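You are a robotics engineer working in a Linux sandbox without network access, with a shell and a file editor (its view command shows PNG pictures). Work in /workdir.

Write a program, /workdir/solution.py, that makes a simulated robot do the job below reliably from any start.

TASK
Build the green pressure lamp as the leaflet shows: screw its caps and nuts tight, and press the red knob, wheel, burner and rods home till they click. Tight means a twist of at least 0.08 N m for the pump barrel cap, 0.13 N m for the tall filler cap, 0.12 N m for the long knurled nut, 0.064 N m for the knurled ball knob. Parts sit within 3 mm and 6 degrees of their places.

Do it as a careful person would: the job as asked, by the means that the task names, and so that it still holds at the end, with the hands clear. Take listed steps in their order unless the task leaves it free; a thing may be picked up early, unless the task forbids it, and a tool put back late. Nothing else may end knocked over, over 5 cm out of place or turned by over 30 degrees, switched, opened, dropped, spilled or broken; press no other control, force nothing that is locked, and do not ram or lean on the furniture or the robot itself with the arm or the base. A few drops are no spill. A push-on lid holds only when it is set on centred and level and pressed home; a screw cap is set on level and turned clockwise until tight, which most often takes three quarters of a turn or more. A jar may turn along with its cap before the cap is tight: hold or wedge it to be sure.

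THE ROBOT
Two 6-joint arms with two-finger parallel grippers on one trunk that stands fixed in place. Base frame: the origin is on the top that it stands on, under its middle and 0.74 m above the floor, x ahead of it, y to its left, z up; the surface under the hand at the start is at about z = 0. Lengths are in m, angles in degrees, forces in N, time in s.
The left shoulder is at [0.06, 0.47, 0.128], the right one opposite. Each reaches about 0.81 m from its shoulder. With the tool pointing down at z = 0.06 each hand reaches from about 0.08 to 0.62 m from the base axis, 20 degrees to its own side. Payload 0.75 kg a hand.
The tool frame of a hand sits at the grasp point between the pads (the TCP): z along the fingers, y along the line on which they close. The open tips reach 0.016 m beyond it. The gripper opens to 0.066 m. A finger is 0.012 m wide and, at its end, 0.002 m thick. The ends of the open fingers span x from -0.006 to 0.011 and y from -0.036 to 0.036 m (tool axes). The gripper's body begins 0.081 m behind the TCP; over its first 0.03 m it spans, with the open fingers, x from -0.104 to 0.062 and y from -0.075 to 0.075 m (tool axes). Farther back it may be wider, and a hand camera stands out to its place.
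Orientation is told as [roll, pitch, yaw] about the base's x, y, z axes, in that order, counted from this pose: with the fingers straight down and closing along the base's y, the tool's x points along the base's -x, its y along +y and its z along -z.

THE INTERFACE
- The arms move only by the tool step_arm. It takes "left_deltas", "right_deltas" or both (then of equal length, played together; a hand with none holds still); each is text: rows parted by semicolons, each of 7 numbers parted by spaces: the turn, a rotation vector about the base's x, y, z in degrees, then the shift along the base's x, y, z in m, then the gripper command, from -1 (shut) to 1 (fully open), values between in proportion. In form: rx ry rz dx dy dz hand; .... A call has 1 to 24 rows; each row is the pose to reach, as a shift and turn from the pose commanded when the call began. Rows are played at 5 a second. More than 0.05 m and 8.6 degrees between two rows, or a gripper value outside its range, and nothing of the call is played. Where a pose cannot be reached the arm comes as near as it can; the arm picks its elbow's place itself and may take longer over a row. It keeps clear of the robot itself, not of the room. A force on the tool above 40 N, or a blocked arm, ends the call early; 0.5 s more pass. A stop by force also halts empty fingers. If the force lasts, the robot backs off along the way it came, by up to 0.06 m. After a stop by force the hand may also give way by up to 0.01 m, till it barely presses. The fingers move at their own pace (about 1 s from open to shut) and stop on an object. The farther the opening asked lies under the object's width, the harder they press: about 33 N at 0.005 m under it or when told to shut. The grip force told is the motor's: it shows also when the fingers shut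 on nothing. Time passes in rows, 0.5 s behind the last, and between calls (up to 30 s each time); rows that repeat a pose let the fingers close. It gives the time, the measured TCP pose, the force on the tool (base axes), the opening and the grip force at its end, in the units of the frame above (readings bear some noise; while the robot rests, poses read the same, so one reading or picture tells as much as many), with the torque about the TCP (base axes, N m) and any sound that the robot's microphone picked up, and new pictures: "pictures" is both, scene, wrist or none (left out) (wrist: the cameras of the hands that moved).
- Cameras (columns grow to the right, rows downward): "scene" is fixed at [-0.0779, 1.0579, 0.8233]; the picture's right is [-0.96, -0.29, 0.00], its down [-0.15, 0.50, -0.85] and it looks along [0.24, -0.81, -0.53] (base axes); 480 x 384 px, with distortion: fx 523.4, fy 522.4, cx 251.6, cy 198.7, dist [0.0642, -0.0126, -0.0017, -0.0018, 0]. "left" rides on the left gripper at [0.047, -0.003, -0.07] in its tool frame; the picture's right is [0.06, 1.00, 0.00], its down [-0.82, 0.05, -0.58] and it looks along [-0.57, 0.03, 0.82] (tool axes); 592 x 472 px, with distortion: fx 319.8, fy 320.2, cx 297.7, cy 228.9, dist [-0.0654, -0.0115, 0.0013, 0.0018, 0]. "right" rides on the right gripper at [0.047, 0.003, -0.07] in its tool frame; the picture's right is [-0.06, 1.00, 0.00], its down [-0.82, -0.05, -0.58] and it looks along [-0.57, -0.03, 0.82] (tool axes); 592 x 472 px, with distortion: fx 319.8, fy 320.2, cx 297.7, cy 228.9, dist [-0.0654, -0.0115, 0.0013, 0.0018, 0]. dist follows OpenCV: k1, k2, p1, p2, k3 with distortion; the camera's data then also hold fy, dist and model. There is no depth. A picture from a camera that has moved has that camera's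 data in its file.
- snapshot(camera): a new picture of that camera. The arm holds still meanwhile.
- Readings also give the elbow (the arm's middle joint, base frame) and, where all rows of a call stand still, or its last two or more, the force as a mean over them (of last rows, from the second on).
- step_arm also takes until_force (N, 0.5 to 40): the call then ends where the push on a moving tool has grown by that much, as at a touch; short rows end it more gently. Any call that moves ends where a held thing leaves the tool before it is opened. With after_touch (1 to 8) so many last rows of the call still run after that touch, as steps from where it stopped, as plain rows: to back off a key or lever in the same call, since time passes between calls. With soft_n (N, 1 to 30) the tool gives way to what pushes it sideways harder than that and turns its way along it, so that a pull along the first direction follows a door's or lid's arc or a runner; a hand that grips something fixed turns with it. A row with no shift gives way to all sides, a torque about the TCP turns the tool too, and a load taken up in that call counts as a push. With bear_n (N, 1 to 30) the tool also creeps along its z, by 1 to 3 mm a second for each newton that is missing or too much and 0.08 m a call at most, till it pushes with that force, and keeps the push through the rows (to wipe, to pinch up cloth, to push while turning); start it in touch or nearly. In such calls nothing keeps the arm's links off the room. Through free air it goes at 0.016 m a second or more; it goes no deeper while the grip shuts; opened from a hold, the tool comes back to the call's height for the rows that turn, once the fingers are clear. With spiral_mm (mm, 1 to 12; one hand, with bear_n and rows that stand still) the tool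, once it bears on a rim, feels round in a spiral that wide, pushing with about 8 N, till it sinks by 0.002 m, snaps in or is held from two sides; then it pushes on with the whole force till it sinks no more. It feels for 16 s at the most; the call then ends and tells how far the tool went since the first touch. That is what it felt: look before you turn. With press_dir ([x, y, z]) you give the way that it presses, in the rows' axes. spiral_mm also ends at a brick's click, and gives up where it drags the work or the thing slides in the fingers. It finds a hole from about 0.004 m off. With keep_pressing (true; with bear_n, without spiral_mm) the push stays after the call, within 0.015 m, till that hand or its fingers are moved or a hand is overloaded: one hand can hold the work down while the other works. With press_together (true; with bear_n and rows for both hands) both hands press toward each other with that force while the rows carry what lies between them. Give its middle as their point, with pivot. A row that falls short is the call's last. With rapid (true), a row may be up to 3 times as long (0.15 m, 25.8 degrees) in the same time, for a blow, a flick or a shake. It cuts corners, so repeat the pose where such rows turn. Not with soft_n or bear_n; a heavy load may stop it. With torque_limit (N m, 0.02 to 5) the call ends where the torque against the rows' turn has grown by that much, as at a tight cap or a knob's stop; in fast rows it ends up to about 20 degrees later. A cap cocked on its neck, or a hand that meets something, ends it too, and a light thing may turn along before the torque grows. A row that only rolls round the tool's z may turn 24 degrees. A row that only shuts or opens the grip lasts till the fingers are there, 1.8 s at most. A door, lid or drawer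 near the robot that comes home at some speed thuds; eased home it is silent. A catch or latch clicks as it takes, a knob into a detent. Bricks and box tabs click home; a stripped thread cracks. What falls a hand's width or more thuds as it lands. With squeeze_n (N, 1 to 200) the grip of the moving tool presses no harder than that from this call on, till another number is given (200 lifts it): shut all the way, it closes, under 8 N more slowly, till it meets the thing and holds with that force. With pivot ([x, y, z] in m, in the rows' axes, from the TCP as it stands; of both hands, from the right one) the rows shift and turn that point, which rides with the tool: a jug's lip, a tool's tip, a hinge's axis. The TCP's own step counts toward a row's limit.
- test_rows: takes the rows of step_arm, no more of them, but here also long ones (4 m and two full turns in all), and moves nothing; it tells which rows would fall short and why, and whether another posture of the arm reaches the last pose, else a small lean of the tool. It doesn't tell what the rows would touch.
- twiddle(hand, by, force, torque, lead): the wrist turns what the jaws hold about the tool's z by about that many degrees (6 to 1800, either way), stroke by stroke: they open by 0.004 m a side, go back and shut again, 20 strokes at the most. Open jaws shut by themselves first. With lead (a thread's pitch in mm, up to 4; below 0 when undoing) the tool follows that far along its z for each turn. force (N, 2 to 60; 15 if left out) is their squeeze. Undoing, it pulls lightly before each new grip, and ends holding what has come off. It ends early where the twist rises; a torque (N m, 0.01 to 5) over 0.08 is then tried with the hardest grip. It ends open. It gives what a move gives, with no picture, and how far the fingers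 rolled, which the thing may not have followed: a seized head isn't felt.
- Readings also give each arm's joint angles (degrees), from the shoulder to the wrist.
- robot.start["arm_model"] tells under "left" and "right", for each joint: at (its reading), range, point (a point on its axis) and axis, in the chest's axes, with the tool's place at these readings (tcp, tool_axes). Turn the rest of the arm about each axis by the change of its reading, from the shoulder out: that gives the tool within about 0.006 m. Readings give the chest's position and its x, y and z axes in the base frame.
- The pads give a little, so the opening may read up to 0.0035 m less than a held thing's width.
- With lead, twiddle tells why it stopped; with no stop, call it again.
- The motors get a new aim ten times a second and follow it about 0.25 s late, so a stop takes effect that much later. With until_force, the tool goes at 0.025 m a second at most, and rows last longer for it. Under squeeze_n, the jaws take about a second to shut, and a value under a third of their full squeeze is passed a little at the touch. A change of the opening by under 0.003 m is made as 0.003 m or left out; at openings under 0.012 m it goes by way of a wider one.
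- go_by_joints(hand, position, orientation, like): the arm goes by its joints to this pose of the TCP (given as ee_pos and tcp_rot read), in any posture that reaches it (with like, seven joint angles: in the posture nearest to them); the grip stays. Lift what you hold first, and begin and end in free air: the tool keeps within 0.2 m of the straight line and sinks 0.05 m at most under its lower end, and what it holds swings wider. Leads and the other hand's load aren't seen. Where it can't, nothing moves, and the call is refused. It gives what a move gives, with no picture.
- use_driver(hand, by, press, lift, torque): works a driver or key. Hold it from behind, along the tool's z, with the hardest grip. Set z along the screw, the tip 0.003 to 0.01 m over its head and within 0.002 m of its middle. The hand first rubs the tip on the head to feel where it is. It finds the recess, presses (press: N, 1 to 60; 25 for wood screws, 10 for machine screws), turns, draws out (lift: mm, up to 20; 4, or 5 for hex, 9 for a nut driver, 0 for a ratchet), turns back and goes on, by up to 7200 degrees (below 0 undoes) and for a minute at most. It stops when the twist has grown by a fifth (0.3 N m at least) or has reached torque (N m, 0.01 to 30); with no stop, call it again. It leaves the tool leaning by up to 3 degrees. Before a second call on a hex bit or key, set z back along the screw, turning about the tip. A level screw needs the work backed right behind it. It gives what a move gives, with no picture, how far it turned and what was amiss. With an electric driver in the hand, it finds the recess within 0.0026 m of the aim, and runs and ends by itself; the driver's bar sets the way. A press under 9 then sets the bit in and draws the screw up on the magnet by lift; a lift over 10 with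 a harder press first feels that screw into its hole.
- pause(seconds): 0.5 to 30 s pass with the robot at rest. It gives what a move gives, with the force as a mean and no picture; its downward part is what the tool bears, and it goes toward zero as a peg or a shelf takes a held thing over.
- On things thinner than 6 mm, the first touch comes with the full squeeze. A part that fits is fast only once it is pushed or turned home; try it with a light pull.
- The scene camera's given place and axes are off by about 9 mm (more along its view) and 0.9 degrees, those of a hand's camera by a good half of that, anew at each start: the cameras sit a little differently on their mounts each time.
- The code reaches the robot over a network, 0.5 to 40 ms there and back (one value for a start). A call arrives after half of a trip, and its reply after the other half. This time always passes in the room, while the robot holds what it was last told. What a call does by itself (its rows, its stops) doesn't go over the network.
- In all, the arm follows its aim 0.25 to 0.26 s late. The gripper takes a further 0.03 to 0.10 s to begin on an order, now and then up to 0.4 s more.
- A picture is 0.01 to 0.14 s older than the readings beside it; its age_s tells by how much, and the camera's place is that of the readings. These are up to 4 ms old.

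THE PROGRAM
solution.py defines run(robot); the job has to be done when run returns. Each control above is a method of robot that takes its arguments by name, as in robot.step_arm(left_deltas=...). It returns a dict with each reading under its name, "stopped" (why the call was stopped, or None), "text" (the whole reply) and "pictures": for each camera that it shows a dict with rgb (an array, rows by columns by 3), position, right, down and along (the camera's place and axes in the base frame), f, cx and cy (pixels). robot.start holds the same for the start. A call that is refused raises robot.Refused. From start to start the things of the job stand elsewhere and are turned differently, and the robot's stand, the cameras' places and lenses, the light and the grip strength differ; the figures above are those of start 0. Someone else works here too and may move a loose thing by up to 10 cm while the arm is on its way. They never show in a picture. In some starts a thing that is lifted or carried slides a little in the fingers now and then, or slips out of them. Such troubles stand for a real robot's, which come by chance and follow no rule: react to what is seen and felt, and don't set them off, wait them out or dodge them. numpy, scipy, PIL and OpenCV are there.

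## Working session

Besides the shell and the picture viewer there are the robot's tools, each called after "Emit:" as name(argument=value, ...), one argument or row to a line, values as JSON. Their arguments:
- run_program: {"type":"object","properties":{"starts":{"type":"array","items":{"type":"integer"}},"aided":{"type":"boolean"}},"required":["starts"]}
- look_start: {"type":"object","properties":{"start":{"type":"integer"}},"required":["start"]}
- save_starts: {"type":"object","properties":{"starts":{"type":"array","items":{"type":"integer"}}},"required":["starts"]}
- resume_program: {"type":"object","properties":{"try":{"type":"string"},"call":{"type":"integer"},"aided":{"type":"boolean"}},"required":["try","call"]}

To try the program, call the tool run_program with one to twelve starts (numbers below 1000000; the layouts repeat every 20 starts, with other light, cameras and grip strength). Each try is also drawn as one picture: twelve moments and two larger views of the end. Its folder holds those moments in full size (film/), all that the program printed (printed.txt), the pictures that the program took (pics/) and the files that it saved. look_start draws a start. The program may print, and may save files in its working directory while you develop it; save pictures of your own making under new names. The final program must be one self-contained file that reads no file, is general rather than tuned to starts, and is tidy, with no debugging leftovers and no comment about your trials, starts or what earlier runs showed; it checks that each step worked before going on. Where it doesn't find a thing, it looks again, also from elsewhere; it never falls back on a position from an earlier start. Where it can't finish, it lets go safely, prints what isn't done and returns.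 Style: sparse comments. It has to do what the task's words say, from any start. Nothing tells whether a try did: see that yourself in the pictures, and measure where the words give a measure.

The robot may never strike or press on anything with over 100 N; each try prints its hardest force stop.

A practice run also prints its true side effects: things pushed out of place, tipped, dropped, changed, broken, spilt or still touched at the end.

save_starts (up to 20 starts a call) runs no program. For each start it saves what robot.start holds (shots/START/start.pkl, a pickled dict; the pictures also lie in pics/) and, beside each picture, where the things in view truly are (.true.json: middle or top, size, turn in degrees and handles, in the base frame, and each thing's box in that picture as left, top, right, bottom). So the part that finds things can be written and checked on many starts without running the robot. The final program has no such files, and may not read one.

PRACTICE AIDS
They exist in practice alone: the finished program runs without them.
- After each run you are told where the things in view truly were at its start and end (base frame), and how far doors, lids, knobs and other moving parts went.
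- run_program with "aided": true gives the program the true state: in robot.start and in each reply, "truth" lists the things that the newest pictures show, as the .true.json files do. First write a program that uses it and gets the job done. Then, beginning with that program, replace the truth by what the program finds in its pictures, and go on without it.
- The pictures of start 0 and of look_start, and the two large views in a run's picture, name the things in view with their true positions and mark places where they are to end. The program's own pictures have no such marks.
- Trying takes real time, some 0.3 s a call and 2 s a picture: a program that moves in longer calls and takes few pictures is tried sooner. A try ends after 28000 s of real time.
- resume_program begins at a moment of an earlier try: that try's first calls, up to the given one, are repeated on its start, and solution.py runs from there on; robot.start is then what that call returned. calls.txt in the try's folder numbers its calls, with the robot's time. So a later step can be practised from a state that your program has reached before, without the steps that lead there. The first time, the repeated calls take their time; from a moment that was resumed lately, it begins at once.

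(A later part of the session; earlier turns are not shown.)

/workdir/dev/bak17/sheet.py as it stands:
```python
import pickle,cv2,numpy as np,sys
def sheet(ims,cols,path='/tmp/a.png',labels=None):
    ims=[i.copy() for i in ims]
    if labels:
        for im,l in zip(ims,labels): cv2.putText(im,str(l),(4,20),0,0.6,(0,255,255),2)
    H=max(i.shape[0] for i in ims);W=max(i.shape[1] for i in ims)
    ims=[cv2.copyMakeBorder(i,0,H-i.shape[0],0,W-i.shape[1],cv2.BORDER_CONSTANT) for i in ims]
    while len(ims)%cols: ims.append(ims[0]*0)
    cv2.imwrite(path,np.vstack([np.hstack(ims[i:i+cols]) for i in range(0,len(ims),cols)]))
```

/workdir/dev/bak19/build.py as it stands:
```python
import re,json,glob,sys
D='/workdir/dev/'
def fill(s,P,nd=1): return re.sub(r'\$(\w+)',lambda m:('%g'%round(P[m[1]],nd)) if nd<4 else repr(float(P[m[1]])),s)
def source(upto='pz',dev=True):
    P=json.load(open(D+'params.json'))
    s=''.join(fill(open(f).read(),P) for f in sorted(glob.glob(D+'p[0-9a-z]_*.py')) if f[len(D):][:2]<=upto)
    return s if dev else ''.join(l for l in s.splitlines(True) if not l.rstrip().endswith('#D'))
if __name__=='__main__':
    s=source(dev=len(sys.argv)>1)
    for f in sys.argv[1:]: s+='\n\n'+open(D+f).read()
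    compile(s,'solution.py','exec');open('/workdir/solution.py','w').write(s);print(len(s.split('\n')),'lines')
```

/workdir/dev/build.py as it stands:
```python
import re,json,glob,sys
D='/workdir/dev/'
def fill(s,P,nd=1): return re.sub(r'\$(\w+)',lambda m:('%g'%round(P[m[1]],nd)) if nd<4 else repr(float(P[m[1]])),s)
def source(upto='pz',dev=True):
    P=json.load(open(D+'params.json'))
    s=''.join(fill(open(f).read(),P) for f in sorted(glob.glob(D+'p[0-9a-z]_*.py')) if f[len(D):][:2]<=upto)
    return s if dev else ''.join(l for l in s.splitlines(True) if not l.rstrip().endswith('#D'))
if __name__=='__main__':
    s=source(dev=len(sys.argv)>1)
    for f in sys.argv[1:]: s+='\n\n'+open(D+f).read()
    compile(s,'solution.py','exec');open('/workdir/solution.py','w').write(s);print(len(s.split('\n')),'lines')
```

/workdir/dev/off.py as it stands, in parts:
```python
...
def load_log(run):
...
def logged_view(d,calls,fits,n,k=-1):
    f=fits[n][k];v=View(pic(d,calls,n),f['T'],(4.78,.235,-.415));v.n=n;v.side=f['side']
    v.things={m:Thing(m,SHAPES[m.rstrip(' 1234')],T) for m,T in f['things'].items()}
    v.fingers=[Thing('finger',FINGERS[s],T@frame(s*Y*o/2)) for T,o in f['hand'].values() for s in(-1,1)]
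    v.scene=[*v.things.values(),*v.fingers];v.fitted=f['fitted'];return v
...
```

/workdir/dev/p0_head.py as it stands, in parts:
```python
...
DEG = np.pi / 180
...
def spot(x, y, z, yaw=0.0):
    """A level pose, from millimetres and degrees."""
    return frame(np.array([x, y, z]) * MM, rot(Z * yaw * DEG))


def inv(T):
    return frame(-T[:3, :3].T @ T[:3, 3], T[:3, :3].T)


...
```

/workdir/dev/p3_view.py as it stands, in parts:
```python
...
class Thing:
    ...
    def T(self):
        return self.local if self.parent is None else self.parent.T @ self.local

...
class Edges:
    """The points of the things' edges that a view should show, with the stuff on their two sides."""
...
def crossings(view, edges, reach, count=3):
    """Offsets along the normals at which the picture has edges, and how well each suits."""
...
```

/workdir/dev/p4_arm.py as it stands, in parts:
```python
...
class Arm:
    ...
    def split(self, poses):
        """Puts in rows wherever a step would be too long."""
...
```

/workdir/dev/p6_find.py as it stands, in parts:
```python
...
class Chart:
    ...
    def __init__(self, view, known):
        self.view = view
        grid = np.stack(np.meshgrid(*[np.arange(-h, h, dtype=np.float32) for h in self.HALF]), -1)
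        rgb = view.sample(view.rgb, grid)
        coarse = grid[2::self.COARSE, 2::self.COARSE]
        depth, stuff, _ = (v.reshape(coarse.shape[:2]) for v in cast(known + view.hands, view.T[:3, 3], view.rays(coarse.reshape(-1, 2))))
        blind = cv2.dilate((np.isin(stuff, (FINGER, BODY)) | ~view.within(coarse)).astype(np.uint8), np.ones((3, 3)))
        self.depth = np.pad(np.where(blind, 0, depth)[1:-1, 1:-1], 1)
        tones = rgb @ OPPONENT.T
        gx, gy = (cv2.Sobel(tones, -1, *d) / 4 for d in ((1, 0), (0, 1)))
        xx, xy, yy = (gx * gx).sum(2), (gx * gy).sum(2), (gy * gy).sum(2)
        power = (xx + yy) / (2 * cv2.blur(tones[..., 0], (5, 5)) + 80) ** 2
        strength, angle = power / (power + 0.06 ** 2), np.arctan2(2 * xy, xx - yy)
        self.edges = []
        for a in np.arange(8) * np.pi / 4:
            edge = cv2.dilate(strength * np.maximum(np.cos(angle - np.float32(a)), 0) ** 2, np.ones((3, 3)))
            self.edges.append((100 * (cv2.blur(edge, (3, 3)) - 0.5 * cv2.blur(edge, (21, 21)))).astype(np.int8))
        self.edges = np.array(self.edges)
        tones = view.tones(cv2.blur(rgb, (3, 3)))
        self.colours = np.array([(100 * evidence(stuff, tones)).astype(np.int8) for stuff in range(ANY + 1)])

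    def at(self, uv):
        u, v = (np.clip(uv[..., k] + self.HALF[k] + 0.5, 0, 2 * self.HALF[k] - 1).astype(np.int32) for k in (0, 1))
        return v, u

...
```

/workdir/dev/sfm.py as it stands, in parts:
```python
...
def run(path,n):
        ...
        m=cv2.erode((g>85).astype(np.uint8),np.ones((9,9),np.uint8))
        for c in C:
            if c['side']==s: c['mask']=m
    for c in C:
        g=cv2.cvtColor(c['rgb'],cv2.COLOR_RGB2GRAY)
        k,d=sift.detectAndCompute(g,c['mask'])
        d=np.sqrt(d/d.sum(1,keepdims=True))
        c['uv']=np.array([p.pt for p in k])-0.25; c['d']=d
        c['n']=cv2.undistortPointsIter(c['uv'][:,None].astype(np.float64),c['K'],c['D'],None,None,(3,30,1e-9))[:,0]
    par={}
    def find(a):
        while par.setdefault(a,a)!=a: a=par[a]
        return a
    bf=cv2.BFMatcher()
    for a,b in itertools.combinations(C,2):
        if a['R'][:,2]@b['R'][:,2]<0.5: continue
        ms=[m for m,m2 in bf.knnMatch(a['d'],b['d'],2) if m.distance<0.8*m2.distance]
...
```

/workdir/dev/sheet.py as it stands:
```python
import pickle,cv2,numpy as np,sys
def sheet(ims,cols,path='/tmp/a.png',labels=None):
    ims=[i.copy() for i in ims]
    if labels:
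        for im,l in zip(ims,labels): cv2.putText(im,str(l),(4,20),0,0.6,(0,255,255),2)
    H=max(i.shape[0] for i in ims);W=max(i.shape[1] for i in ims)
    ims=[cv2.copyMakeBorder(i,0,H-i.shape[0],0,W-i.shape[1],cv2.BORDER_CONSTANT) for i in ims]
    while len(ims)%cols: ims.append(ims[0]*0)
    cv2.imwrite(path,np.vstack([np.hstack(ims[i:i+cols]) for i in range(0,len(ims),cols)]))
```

```bash
cd /workdir/dev; cat > /tmp/cx.py <<'E'
import sys
sys.path.insert(0,'/workdir/dev')
from off import *
run,side,key,a,b=sys.argv[1:6]
d,calls,fits=load_log(run)
for n in range(int(a),int(b)+1):
    name,k,r=calls[n]
    if name=='snapshot': continue
    t=[x for x in r.get('truth') or [] if key in x['name']]
    f=[x for x in r.get('truth') or [] if 'fount' in x['name']]
    p=np.array(r[side+'_ee_pos'])*1e3
    c=np.array(t[0]['centre'])*1e3 if t else p*0
    rows=k.get(side+'_deltas','').split(';')
    print(n,'hand',p.round(1),'cap',c,'rel',(c-p).round(1)[:2],'yaw',t[0]['yaw'] if t else '','tilt',t[0].get('tilt') if t else '','J',np.array(r[side+'_joint angles'])[[0,4,5,6]],'op %.1f'%(r[side+'_opening']*1e3),'fount',f[0]['centre'] if f else '',f[0]['yaw'] if f else '', len(rows))
E
OMP_NUM_THREADS=1 PYTHONPATH=$PYTHONPATH:. python /tmp/cx.py 019_start109 left "filler cap" 598 666 | cut -c1-190
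```

```text
598 hand [314.4  24.5 108.6] cap [315.  25.  95.] rel [0.6 0.5] yaw 26.0 tilt 0 J [ 60.6  -0.8  79.8 123.6] op 35.3 fount   2
599 hand [313.9  24.6 107.9] cap [315.  25.  95.] rel [1.1 0.4] yaw 26.0 tilt 0 J [ 60.6  -0.7  79.8 122.8] op 35.3 fount   1
600 hand [313.9  25.8 107. ] cap [315.  25.  95.] rel [ 1.1 -0.8] yaw 26.0 tilt 0 J [ 60.6  -0.9  79.8 122.5] op 35.3 fount   1
601 hand [313.8  25.2 110. ] cap [315.  25.  95.] rel [ 1.2 -0.2] yaw 26.0 tilt 0 J [ 60.6  -0.8  80.4 122.5] op 35.3 fount   1
602 hand [314.   25.2 110.1] cap [315.  25.  95.] rel [ 1.  -0.2] yaw 26.0 tilt 0 J [ 60.6  -0.8  80.4 122.5] op 29.5 fount   1
603 hand [314.   24.7 110. ] cap [315.  24.  95.] rel [ 1.  -0.7] yaw -153.0 tilt 1 J [ 60.5  -0.6  80.3 -57. ] op 29.3 fount   13
604 hand [312.9  25.3 111.3] cap [314.  25.  96.] rel [ 1.1 -0.3] yaw -153.0 tilt 1 J [ 60.5  -0.4  80.9 -57.4] op 29.5 fount   1
605 hand [313.4  25.5 111.3] cap [314.  26.  94.] rel [0.6 0.5] yaw -153.0 tilt 0 J [ 60.5  -0.5  80.9 -57.4] op 35.3 fount   1
608 hand [313.8  24.6 111.8] cap [314.  26.  94.] rel [0.2 1.4] yaw -151.0 tilt 0 J [ 60.5  -0.4  80.7 122. ] op 35.3 fount   9
609 hand [314.5  25.8 108.1] cap [314.  26.  94.] rel [-0.5  0.2] yaw -151.0 tilt 0 J [ 60.5  -0.7  80.1 123.9] op 35.3 fount   2
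610 hand [312.8  26.4 105.4] cap [314.  26.  94.] rel [ 1.2 -0.4] yaw -151.0 tilt 0 J [ 60.7  -0.9  79.9 124.1] op 35.3 fount   1
611 hand [312.7  26.5 105.3] cap [314.  26.  94.] rel [ 1.3 -0.5] yaw -151.0 tilt 0 J [ 60.7  -0.9  79.9 124.1] op 35.3 fount   1
612 hand [312.2  26.7 106.7] cap [314.  26.  94.] rel [ 1.8 -0.7] yaw -151.0 tilt 0 J [ 60.7  -0.8  80.3 124.1] op 35.3 fount   1
613 hand [312.7  26.5 107.2] cap [314.  26.  94.] rel [ 1.3 -0.5] yaw -151.0 tilt 0 J [ 60.7  -0.9  80.3 124.1] op 28.7 fount   1
614 hand [312.2  25.3 108.5] cap [313.  25.  95.] rel [ 0.8 -0.3] yaw 28.0 tilt 1 J [ 60.7  -0.6  80.4 -55.7] op 28.7 fount   13
615 hand [310.9  26.3 108.9] cap [312.  26.  95.] rel [ 1.1 -0.3] yaw 28.0 tilt 1 J [ 60.7  -0.5  81.1 -56. ] op 28.7 fount   1
616 hand [311.2  26.3 109.5] cap [315.  26.  96.] rel [ 3.8 -0.3] yaw 27.0 tilt 1 J [ 60.7  -0.6  81.1 -56. ] op 34.6 fount   1
619 hand [313.5  25.4 109.8] cap [311.  24.  94.] rel [-2.5 -1.4] yaw 167.0 tilt 0 J [ 60.5  -0.6  80.7 123.7] op 34.8 fount   9
620 hand [313.4  25.3 109.9] cap [311.  24.  94.] rel [-2.4 -1.3] yaw 167.0 tilt 0 J [ 60.6  -0.6  80.7 123.9] op 34.6 fount   1
621 hand [313.1  27.5 109.8] cap [311.  24.  94.] rel [-2.1 -3.5] yaw 167.0 tilt 0 J [ 60.6  -0.8  81.3 123.9] op 34.6 fount   1
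622 hand [313.3  27.4 110. ] cap [311.  24.  94.] rel [-2.3 -3.4] yaw 167.0 tilt 0 J [ 60.6  -0.9  81.2 123.9] op 34.6 fount   1
623 hand [313.4  27.3 110.1] cap [311.  24.  94.] rel [-2.4 -3.3] yaw 167.0 tilt 0 J [ 60.6  -0.9  81.2 123.9] op 34.6 fount   1
624 hand [312.5  27.7 111.1] cap [312.  24.  94.] rel [-0.5 -3.7] yaw 167.0 tilt 0 J [ 60.6  -0.7  81.7 123.9] op 29.5 fount   1
625 hand [311.2  25.9 111.2] cap [314.  30.  94.] rel [2.8 4.1] yaw -13.0 tilt 1 J [ 60.6  -0.4  81.6 -55.6] op 29.5 fount   13
626 hand [310.3  26.7 112.1] cap [313.  30.  95.] rel [2.7 3.3] yaw -13.0 tilt 1 J [ 60.6  -0.2  82.1 -55.8] op 29.5 fount   1
627 hand [310.7  26.9 112.1] cap [313.  31.  93.] rel [2.3 4.1] yaw -13.0 tilt 0 J [ 60.6  -0.3  82.1 -55.8] op 35.5 fount   1
630 hand [311.9  27.2 113.2] cap [308.  24.  93.] rel [-3.9 -3.2] yaw 70.0 tilt 0 J [ 60.5  -0.2  82.2 123.3] op 35.7 fount   9
631 hand [312.6  29.8 106. ] cap [308.  24.  93.] rel [-4.6 -5.8] yaw 71.0 tilt 0 J [ 60.2  -0.2  81.2 124.9] op 35.5 fount   5
632 hand [311.8  32.1 105.5] cap [308.  24.  93.] rel [-3.8 -8.1] yaw 71.0 tilt 0 J [ 60.2  -0.1  81.7 124.2] op 35.5 fount   1
633 hand [312.   32.6 105.8] cap [308.  24.  93.] rel [-4.  -8.6] yaw 71.0 tilt 0 J [ 60.1  -0.2  81.8 124. ] op 35.5 fount   1
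634 hand [311.6  33.2 106.2] cap [308.  24.  93.] rel [-3.6 -9.2] yaw 71.0 tilt 0 J [ 60.1  -0.2  82.1 124. ] op 35.5 fount   1
635 hand [311.2  32.7 106.3] cap [308.  24.  93.] rel [-3.2 -8.7] yaw 72.0 tilt 0 J [ 60.1   0.   82.1 124. ] op 28.9 fount   1
636 hand [312.1  31.5 107.3] cap [303.  31.  94.] rel [-9.1 -0.5] yaw 8.0 tilt 1 J [60.1  0.  82.  60.6] op 28.9 fount   17
637 hand [307.4  26.8 107.4] cap [304.  35.  94.] rel [-3.4  8.2] yaw -57.0 tilt 2 J [60.6  0.5 81.7 -3.6] op 28.9 fount   17
638 hand [304.7  26.7 106.9] cap [309.  35.  94.] rel [4.3 8.3] yaw -110.0 tilt 2 J [ 60.8   0.7  82.  -55.7] op 28.7 fount   13
639 hand [304.2  26.3 107.3] cap [309.  35.  94.] rel [4.8 8.7] yaw -110.0 tilt 2 J [ 60.8   0.8  82.1 -55.9] op 28.7 fount   1
640 hand [304.   26.1 107.5] cap [307.  33.  92.] rel [3.  6.9] yaw -112.0 tilt 0 J [ 60.9   0.7  82.1 -55.9] op 34.8 fount   1
643 hand [305.8  27.7 107.7] cap [301.  23.  93.] rel [-4.8 -4.7] yaw 1.0 tilt 0 J [ 60.7   0.7  82.3 123.5] op 35.0 fount   9
644 hand [306.7  32.7 107.7] cap [301.  23.  93.] rel [-5.7 -9.7] yaw 1.0 tilt 0 J [ 60.2   0.8  83.4 130.6] op 34.8 fount   2
645 hand [307.3  33.1 104.8] cap [301.  23.  93.] rel [ -6.3 -10.1] yaw 1.0 tilt 0 J [ 60.2   0.8  82.8 131.2] op 35.0 fount   1
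646 hand [307.2  33.7 102.8] cap [301.  23.  93.] rel [ -6.2 -10.7] yaw 1.0 tilt 0 J [ 60.2   0.8  82.4 131.2] op 34.8 fount   1
647 hand [306.8  33.4 105.2] cap [301.  23.  93.] rel [ -5.8 -10.4] yaw 1.0 tilt 0 J [ 60.2   0.9  83.  131.2] op 34.8 fount   1
648 hand [307.1  33.  105.4] cap [304.  22.  93.] rel [ -3.1 -11. ] yaw 1.0 tilt 0 J [ 60.2   0.9  82.9 131.2] op 28.7 fount   1
649 hand [309.   31.7 105.4] cap [298.  30.  93.] rel [-11.   -1.7] yaw -63.0 tilt 0 J [60.1  0.9 82.3 67.7] op 28.5 fount   17
650 hand [309.2  31.7 105.1] cap [298.  30.  93.] rel [-11.2  -1.7] yaw -63.0 tilt 0 J [60.   0.9 82.3 67.6] op 28.5 fount   1
651 hand [309.2  31.5 105. ] cap [298.  30.  92.] rel [-11.2  -1.5] yaw -64.0 tilt 0 J [60.   1.  82.4 66.3] op 28.5 fount   1
652 hand [309.3  31.2 105. ] cap [298.  30.  92.] rel [-11.3  -1.2] yaw -65.0 tilt 0 J [60.   1.1 82.6 65.2] op 28.5 fount   1
653 hand [309.3  30.8 104.9] cap [298.  30.  92.] rel [-11.3  -0.8] yaw -67.0 tilt 0 J [60.   1.1 82.5 63.7] op 28.5 fount   1
654 hand [309.3  30.5 104.9] cap [298.  30.  92.] rel [-11.3  -0.5] yaw -68.0 tilt 0 J [60.   1.1 82.5 62.1] op 28.5 fount   1
655 hand [308.6  26.1 104.9] cap [298.  31.  92.] rel [-10.6   4.9] yaw -97.0 tilt 0 J [60.3  1.2 81.6 33.9] op 28.5 fount   16
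656 hand [308.7  26.1 104.8] cap [299.  31.  92.] rel [-9.7  4.9] yaw -97.0 tilt 0 J [60.3  1.2 81.5 33.2] op 28.5 fount   1
657 hand [308.5  25.9 104.8] cap [299.  31.  92.] rel [-9.5  5.1] yaw -99.0 tilt 0 J [60.3  1.2 81.5 31.5] op 28.5 fount   1
658 hand [308.5  25.9 104.8] cap [299.  32.  92.] rel [-9.5  6.1] yaw -101.0 tilt 0 J [60.3  1.3 81.5 30.1] op 28.5 fount   1
659 hand [308.4  25.8 104.8] cap [299.  32.  92.] rel [-9.4  6.2] yaw -102.0 tilt 0 J [60.3  1.3 81.5 28.8] op 28.5 fount   1
660 hand [308.2  25.6 104.9] cap [299.  32.  92.] rel [-9.2  6.4] yaw -104.0 tilt 0 J [60.3  1.4 81.5 27. ] op 28.5 fount   1
661 hand [299.9  22.7 106.8] cap [301.  34.  94.] rel [ 1.1 11.3] yaw -168.0 tilt 3 J [ 60.6   3.1  83.  -37.3] op 28.5 fount   16
662 hand [298.6  23.2 107.5] cap [303.  34.  95.] rel [ 4.4 10.8] yaw -179.0 tilt 4 J [ 60.7   3.1  83.7 -48.1] op 28.5 fount   3
663 hand [298.6  23.1 107.8] cap [303.  34.  95.] rel [ 4.4 10.9] yaw 180.0 tilt 4 J [ 60.7   3.1  84.  -49.9] op 28.5 fount   1
664 hand [298.6  23.1 108. ] cap [303.  34.  95.] rel [ 4.4 10.9] yaw 178.0 tilt 4 J [ 60.7   3.1  84.3 -51.1] op 28.5 fount   1
665 hand [298.5  22.9 108. ] cap [303.  34.  95.] rel [ 4.5 11.1] yaw 177.0 tilt 4 J [ 60.7   3.1  84.3 -52.7] op 28.5 fount   1
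666 hand [298.3  22.5 108.3] cap [303.  33.  95.] rel [ 4.7 10.5] yaw 175.0 tilt 3 J [ 60.7   3.1  84.3 -54.3] op 28.5 fount   1
```

```bash
cd /workdir/dev; cat off.py; grep -h "observe .* False" ../runs/019_start*/out.txt | awk '{print $3,$4}' | sed 's/ False//' | sort | uniq -c; grep -h "widened" ../runs/019_start10[4-8]/out.txt | cut -c1-150 | sed 's/np.float64//g' | awk '{print $1,$3,substr($4,1,6),substr($5,1,5),substr($6,1,5),substr($7,1,5)}'
```

```text
import pickle,json,sys,os,time,glob
sys.path.insert(0,'/workdir/dev')
import build
say=truly=lambda *a:None
def pose(T): return '(%.1f %.1f %.1f|%.1f %.1f %.1f)' % (*T[:3, 3] / MM, *rotvec(T[:3, :3]) / DEG)
exec(build.source())
from sheet import sheet
if os.path.exists('/tmp/a.png'): os.remove('/tmp/a.png')
np.set_printoptions(precision=2,suppress=True,linewidth=200)
class Fake:
    class Refused(Exception): pass
    def __init__(s,start): s.start=start;s.now=start
    def step_arm(s,**k): return s.now
    def snapshot(s,camera): return s.now
def draw(view,E,k=1,crop=None,col=(255,0,255),gam=.8):
    im=(255*(view.rgb[:,:,::-1].clip(0,255)/255)**gam).astype(np.uint8)
    im=cv2.resize(im,None,fx=k,fy=k,interpolation=cv2.INTER_CUBIC)
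    if E is not None:
        u,v=view.pixels(E.uv)
        for a,b in zip((u+.5)*k-.5,(v+.5)*k-.5): cv2.circle(im,(int(a*16),int(b*16)),int(11 if k<3 else 18),col,-1,cv2.LINE_AA,4)
    if crop is not None:
        c=np.array(view.pixels(view.project(np.array([crop[0]]))))[:,0]*k; h=crop[1]
        im=cv2.getRectSubPix(im,(2*h,2*h),(float(c[0]),float(c[1])))
    return im[::-1,::-1]
NAMES={'leather-cupped plunger':'plunger','fuel strainer':'strainer','perforated collar':'collar','burner plate':'plate','brass heat baffle':'baffle','straight generator':'generator','clean glass globe':'globe','frame top ring':'ring','green enamel hood':'hood','pump barrel cap':'pump cap','red pump knob':'knob','tall filler cap':'filler cap','black valve handwheel':'wheel','long knurled nut':'nut','twin-mantle burner':'burner','frame rod':'rod'}
def truth_of(st):
    o={}
    for f in glob.glob(f'/workdir/shots/{st%20}/pics/*.true.json'):
        j=json.load(open(f))
        for t in (j if isinstance(j,list) else j.get('things',j.get('truth'))): o[NAMES.get(t['name'],t['name'])]=t
    return o
def origin(tr): return np.array([tr['plate']['centre'][0]-.110,tr['plate']['centre'][1]-.175,0])
def load_log(run):
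    d=glob.glob(f'/workdir/runs/{run}')[0];f=open(d+'/log.pkl','rb');L=[]
    try:
        while 1: L.append(pickle.load(f))
    except (EOFError,pickle.UnpicklingError): pass
    calls={};fits={};n=0
    for a,b,c in L:
        if a=='start': calls[0]=('start',{},c)
        elif a=='fit': fits.setdefault(b,[]).append(c)
        elif a!='note' and not isinstance(c,str): n+=1;calls[n]=(a,b,c)
    return d,calls,fits
def pic(d,calls,n,cam=None):
    P=calls[n][2]['pictures'];cam=cam or list(P)[0]
    k=sum(cam in calls[i][2]['pictures'] for i in range(n))
    F=sorted(glob.glob(f'{d}/pics/*_{cam}.png'),key=lambda f:int(os.path.basename(f).split('_')[0]))
    return {**P[cam],'rgb':cv2.imread(F[k])[:,:,::-1]}
def logged_view(d,calls,fits,n,k=-1):
    f=fits[n][k];v=View(pic(d,calls,n),f['T'],(4.78,.235,-.415));v.n=n;v.side=f['side']
    v.things={m:Thing(m,SHAPES[m.rstrip(' 1234')],T) for m,T in f['things'].items()}
    v.fingers=[Thing('finger',FINGERS[s],T@frame(s*Y*o/2)) for T,o in f['hand'].values() for s in(-1,1)]
    v.scene=[*v.things.values(),*v.fingers];v.fitted=f['fitted'];return v
def show(items,cols=3,k=1,crop=None,only=None,plain=False):
    ims=[];lab=[]
    for run,ns in items:
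        d,calls,fits=load_log(run)
        for n in ns:
            if n in fits:
                v=logged_view(d,calls,fits,n);th=[t for t in v.scene if only is None or t.name in only]
                c=None if crop is None else ((apply(v.things[crop[0]].T,np.array(crop[1])*MM) if isinstance(crop[0],str) else np.array(crop[1])*MM),crop[2])
                if plain: ims.append(draw(v,None,k,c));lab.append(n)
                ims.append(draw(v,Edges(v,th,v.scene,4),k,c))
            else: ims.append(pic(d,calls,n)['rgb'][::-1,::-1,::-1])
            lab.append(f'{run[-3:]} {n}')
    sheet(ims,cols,labels=lab)
class Replay:
    class Refused(Exception): pass
    def __init__(s,run):
        s.d,s.calls,s.fits=load_log(run);s.n=0;s.start=s.calls[0][2]
    def next_view(s,w):
        while s.n+1 in s.calls:
            a,k,r=s.calls[s.n+1]
            if a=='snapshot':
                v=w.snap(w.left if k['camera']=='left' else w.right);v.n=s.n;return v
            w.call('step_arm')
    def step_arm(s,**k): s.n+=1;return s.calls[s.n][2]
    def snapshot(s,camera): s.n+=1;return {'pictures':{camera:pic(s.d,s.calls,s.n)}}
def joint_log(run,side,n0,n1):
    d,calls,fits=load_log(run)
    rb=Fake(calls[0][2]);w=World(rb);a=getattr(w,side);cmd=None;D=[]
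    for n in range(1,n1+1):
        name,k,r=calls[n]
        if name=='snapshot': continue
        if name=='go_by_joints' and k['hand']==side: cmd=shifted(read_pose(k['position'],k['orientation']),-a.shoulder)
        elif k.get(side+'_deltas') and cmd is not None:
            R=np.array(k[side+'_deltas'].split(';')[-1].split(),float);cmd=nudge(cmd,np.r_[R[3:6],R[:3]*DEG])
        else: continue
        a.read(r)
        if cmd is not None and n>=n0:
            T,J=jacobian(a.q);D.append(np.r_[n,(angles(cmd)-a.q)/DEG,J.T@np.r_[a.force,a.moment],a.force,a.reading[2,3]*1e3,a.q/DEG,r[side+'_grip_force']])
    return np.array(D)
def snaps(run,a,b,side=None):
    d,calls,fits=load_log(run)
    return [n for n in calls if a<=n<=b and calls[n][0]=='snapshot' and (side is None or calls[n][1]['camera'][0]==side)]
      1 filler cap
      1 nut
      9 plunger
      1 rod 1
255/269 44.6 [(2.66 (4.36 (6.17 (8.16
637/651 43.2 [(2.44 (3.97 (5.07 (3.29
1143/1140 38.5 [(2.79 (4.78 (6.20 (8.10
2451/2457 42.8 [(2.49 (4.10 (6.03 (8.02
278/286 44.8 [(2.31 (4.21 (6.20 (8.19
628/616 46.6 [(2.12 (3.71 (5.70 (6.12
1087/1052 38.5 [(2.11 (4.10 (6.09 (7.51
2327/2347 42.8 [(1.98 (3.97 (5.96 (7.24
276/282 45.0 [(2.79 (4.73 (6.72 (8.71
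675/700 38.5 [(1.91 (3.65 (3.78 (2.14
1177/1209 38.7 [(2.89 (4.43 (6.30 (6.62
2525/2566 43.5 [(1.38 (3.37 (5.36 (7.35
250/268 41.0 [(2.76 (4.60 (3.38 (3.38
637/632 46.7 [(2.50 (4.40 (6.39 (8.04
1140/1115 38.7 [(2.27 (4.26 (6.25 (7.88
2241/2224 42.6 [(2.73 (4.72 (6.71 (8.70
258/271 36.7 [(2.42 (3.20 (1.74 (-0.1
615/613 38.6 [(1.66 (3.53 (3.77 (1.93
1071/1058 38.6 [(1.74 (3.68 (4.49 (4.57
2234/2220 42.4 [(2.49 (4.48 (6.47 (8.46
```

```bash
cd /workdir/dev; OMP_NUM_THREADS=1 PYTHONPATH=$PYTHONPATH:. python /tmp/cx.py 019_start113 right "long knurled" 1120 1172 | cut -c1-150 | awk 'NR%2==1' | head -24; R=019 /tmp/seg 113 nut | grep "hold\|stroke" | cut -c1-160; grep -h "spin tank" ../runs/019_start*/out.txt | awk '$4!=0'
```

```text
1120 hand [334.9 -21.3 161.1] cap [335. -26. 145.] rel [ 0.1 -4.7] yaw 153.0 tilt 0 J [ 60.3  -4.8  88.8 156.1] op 27.0 fount   1
1124 hand [334.9 -20.4 161. ] cap [335. -26. 145.] rel [ 0.1 -5.6] yaw 153.0 tilt 0 J [ 60.3  -4.6  88.6 -23.2] op 27.0 fount   1
1126 hand [336.  -18.4 161.5] cap [335. -26. 145.] rel [-1.  -7.6] yaw 153.0 tilt 0 J [ 60.3  -4.5  87.9 -22.4] op 27.0 fount   1
1128 hand [335.5 -18.  161.4] cap [335. -26. 145.] rel [-0.5 -8. ] yaw 152.0 tilt 0 J [ 60.3  -4.4  87.9 -22.8] op 18.9 fount   1
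1130 hand [336.3 -22.1 161.2] cap [337. -25. 145.] rel [ 0.7 -2.9] yaw -29.0 tilt 0 J [ 60.1  -4.5  88.6 156.4] op 18.9 fount   1
1134 hand [336.1 -22.3 161.6] cap [336. -26. 144.] rel [-0.1 -3.7] yaw -29.0 tilt 0 J [ 60.   -4.5  88.7 -23.5] op 26.6 fount   9
1136 hand [335.2 -18.7 158.2] cap [336. -26. 144.] rel [ 0.8 -7.3] yaw -29.0 tilt 0 J [ 60.   -3.7  87.3 -23.2] op 26.6 fount   1
1138 hand [337.2 -19.9 157.1] cap [336. -26. 144.] rel [-1.2 -6.1] yaw -29.0 tilt 0 J [ 60.   -4.3  87.  -23.4] op 26.6 fount   1
1140 hand [336.1 -21.3 157. ] cap [336. -26. 144.] rel [-0.1 -4.7] yaw 154.0 tilt 0 J [ 60.   -4.1  87.4 156. ] op 19.2 fount   13
1142 hand [336.  -21.6 157.6] cap [336. -26. 143.] rel [ 0.  -4.4] yaw 154.0 tilt 0 J [ 60.   -4.1  87.6 155.5] op 26.3 fount   1
1146 hand [336.1 -19.1 156.5] cap [336. -26. 143.] rel [-0.1 -6.9] yaw 154.0 tilt 0 J [ 60.1  -4.2  86.8 -23.5] op 26.3 fount   1
1148 hand [335.8 -19.  156.5] cap [336. -26. 143.] rel [ 0.2 -7. ] yaw 154.0 tilt 0 J [ 60.1  -4.1  86.8 -23.8] op 19.2 fount   1
1150 hand [337.  -21.7 156.7] cap [336. -26. 143.] rel [-1.  -4.3] yaw 26.0 tilt 0 J [ 60.   -4.4  87.1 103.8] op 19.2 fount   17
1152 hand [336.1 -21.8 157. ] cap [336. -26. 143.] rel [-0.1 -4.2] yaw -25.0 tilt 0 J [ 60.   -4.2  87.3 155.5] op 19.2 fount   1
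1156 hand [336.2 -21.3 158.2] cap [336. -26. 143.] rel [-0.2 -4.7] yaw -25.0 tilt 0 J [ 60.   -4.1  87.4 -24. ] op 26.3 fount   9
1158 hand [337.  -18.8 158.2] cap [336. -26. 143.] rel [-1.  -7.2] yaw -25.0 tilt 0 J [ 60.1  -4.3  86.7 -23.4] op 26.3 fount   1
1160 hand [334.5 -22.2 159.1] cap [336. -26. 143.] rel [ 1.5 -3.8] yaw -25.0 tilt 0 J [ 60.4  -4.9  87.9 -23.1] op 26.3 fount   1
1162 hand [334.  -21.3 158.8] cap [336. -26. 143.] rel [ 2.  -4.7] yaw -91.0 tilt 0 J [60.4 -4.8 87.8 40.4] op 18.5 fount   17
1164 hand [334.7 -21.7 158.7] cap [335. -30. 142.] rel [ 0.3 -8.3] yaw 152.0 tilt 0 J [ 60.3  -4.8  87.7 156.1] op 18.5 fount   13
1166 hand [334.7 -21.7 158.9] cap [335. -30. 142.] rel [ 0.3 -8.3] yaw 152.0 tilt 0 J [ 60.3  -4.8  87.8 155.8] op 26.6 fount   1
1170 hand [335.8 -30.9 159.1] cap [335. -29. 142.] rel [-0.8  1.9] yaw 152.0 tilt 0 J [ 59.7  -4.8  89.8 -28.6] op 26.6 fount   5
1172 hand [335.1 -30.3 159.3] cap [335. -29. 142.] rel [-0.1  1.3] yaw 152.0 tilt 0 J [ 59.5  -4.   89.8 -29.1] op 26.6 fount   1
1064/1006   hold left cost 8.5 lean 16 turn 202 angle 45 [-62.08  33.23  55.88   3.24  75.72 -23.11]
1064/1006   hold right cost 3.7 lean 4 turn 202 angle 180 [ 60.36  31.95  56.07  -4.41  87.61 -21.16]
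1089/1037    stroke False borne 0.00 (-26.7 -0.1 118.7|-0.3 -0.3 -76.5) tank (-0.1 3.7 12.2|-0.0 0.1 1.9) [(-15.0, 0.147)]
1100/1050    stroke False borne 0.00 (-26.9 -0.1 118.0|-0.6 -0.1 -76.5) tank (-0.1 3.7 12.2|-0.0 0.1 1.7) [(152.0, 0.146)]
1111/1063    stroke False borne 0.00 (-26.8 -0.4 117.8|-1.0 -0.4 -76.5) tank (2.2 5.0 12.2|-0.0 0.1 3.0) [(-31.0, 0.145)]
1122/1077    stroke False borne 0.00 (-27.0 -0.4 116.6|-1.5 -0.1 -76.6) tank (2.2 4.9 12.2|-0.0 0.1 3.0) [(153.0, 0.145)]
1133/1090    stroke False borne 0.01 (-27.2 -0.3 116.3|-1.9 0.1 -76.6) tank (2.9 5.0 12.2|-0.0 0.1 3.3) [(-29.0, 0.144)]
1144/1102    stroke False borne 0.00 (-27.2 -0.3 115.8|-2.0 -0.0 -76.5) tank (3.0 5.1 12.2|-0.0 0.1 3.3) [(154.0, 0.143)]
1155/1121    stroke False borne 0.00 (-27.2 -0.4 115.2|-1.9 -0.3 -76.5) tank (3.0 5.1 12.2|-0.0 0.1 3.6) [(-25.0, 0.143)]
1168/1142    stroke False borne 0.04 (-27.3 -0.3 114.6|-1.9 -0.2 -76.5) tank (1.7 -3.6 12.2|-0.0 0.1 9.0) [(152.0, 0.142)]
1191/1164    stroke False borne 0.15 (-27.2 -0.4 114.1|-1.8 -0.3 -76.5) tank (1.1 -1.0 12.2|-0.1 0.1 -8.8) [(128.0, 0.142)]
1218/1188    stroke False borne 0.16 (-27.3 -0.2 113.9|-1.4 0.1 -76.5) tank (0.1 -2.0 12.2|-0.0 0.1 -9.1) [(115.0, 0.142)]
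1239/1207    stroke True borne 0.16 (-27.2 -0.3 114.2|-0.8 -0.2 -76.6) tank (-0.3 -2.8 12.2|-0.0 0.1 -8.4) [(109.0, 0.142)]
2209/2225    spin tank -20 0.21 at0 0.10
670/686    spin tank 8 0.19 at0 0.09
1191/1164    spin tank -18 0.32 at0 0.16
2180/2172    spin tank -32 0.25 at0 0.17
635/661    spin tank 8 0.32 at0 0.15
```

```bash
cd /workdir/dev; cat > /tmp/v.py <<'E'
from off import *
def scores(views,names,limit,step=2):
    out={}
    for angle in range(-limit,limit+1,step):
        hits=[]
        for v in views:
            th=dict(v.things); host=th[names[0]]
            M=host.T@spot(0,0,0,angle)@inv(host.T)
            mv=[th[n].at(M@th[n].T) for n in names if n in th]
            scene=[*[t for n,t in th.items() if n not in names],*mv,*v.fingers]
            edges=Edges(v,mv,scene,4.0)
            turning=np.abs((np.cross(host.T[:3,2],edges.P-host.T[:3,3])*edges.push).sum(1))>0.15/DEG
            if turning.any():
                offsets,merit=crossings(v,edges,4)
                hits+=list((merit*np.exp(-0.5*(offsets/1.5)**2)).max(1)[turning])
        out[angle]=(round(sum(hits)/(len(hits)+15),2),len(hits))
    return out
for run,pairs in (('019_start116',[(1505,1506),(1516,1517),(1648,1649),(1311,1312),(2031,2032)]),):
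    d,calls,fits=load_log(run)
    for p in pairs:
        if all(n in fits for n in p):
            views=[logged_view(d,calls,fits,n) for n in p]
            s=scores(views,['plate'],8,1)
            print(p,[(a,v[0]) for a,v in s.items()],s[0][1])
E
OMP_NUM_THREADS=1 PYTHONPATH=$PYTHONPATH:. python /tmp/v.py | sed 's/np.float64//g; s/np.float32//g; s/[(),]/ /g; s/  */ /g'
```

```text
 1505 1506 [ -8 0.22 -7 0.25 -6 0.34 -5 0.44 -4 0.36 -3 0.24 -2 0.21 -1 0.19 0 0.16 1 0.14 2 0.14 3 0.16 4 0.15 5 0.15 6 0.14 7 0.15 8 0.15 ] 178
 1516 1517 [ -8 0.21 -7 0.23 -6 0.29 -5 0.42 -4 0.41 -3 0.28 -2 0.22 -1 0.21 0 0.17 1 0.16 2 0.15 3 0.14 4 0.16 5 0.17 6 0.16 7 0.15 8 0.15 ] 185
 1648 1649 [ -8 0.16 -7 0.19 -6 0.21 -5 0.24 -4 0.36 -3 0.41 -2 0.28 -1 0.23 0 0.19 1 0.17 2 0.15 3 0.14 4 0.15 5 0.16 6 0.16 7 0.15 8 0.15 ] 179
 1311 1312 [ -8 0.18 -7 0.15 -6 0.15 -5 0.16 -4 0.18 -3 0.2 -2 0.23 -1 0.34 0 0.55 1 0.38 2 0.25 3 0.23 4 0.21 5 0.18 6 0.17 7 0.18 8 0.2 ] 157
```

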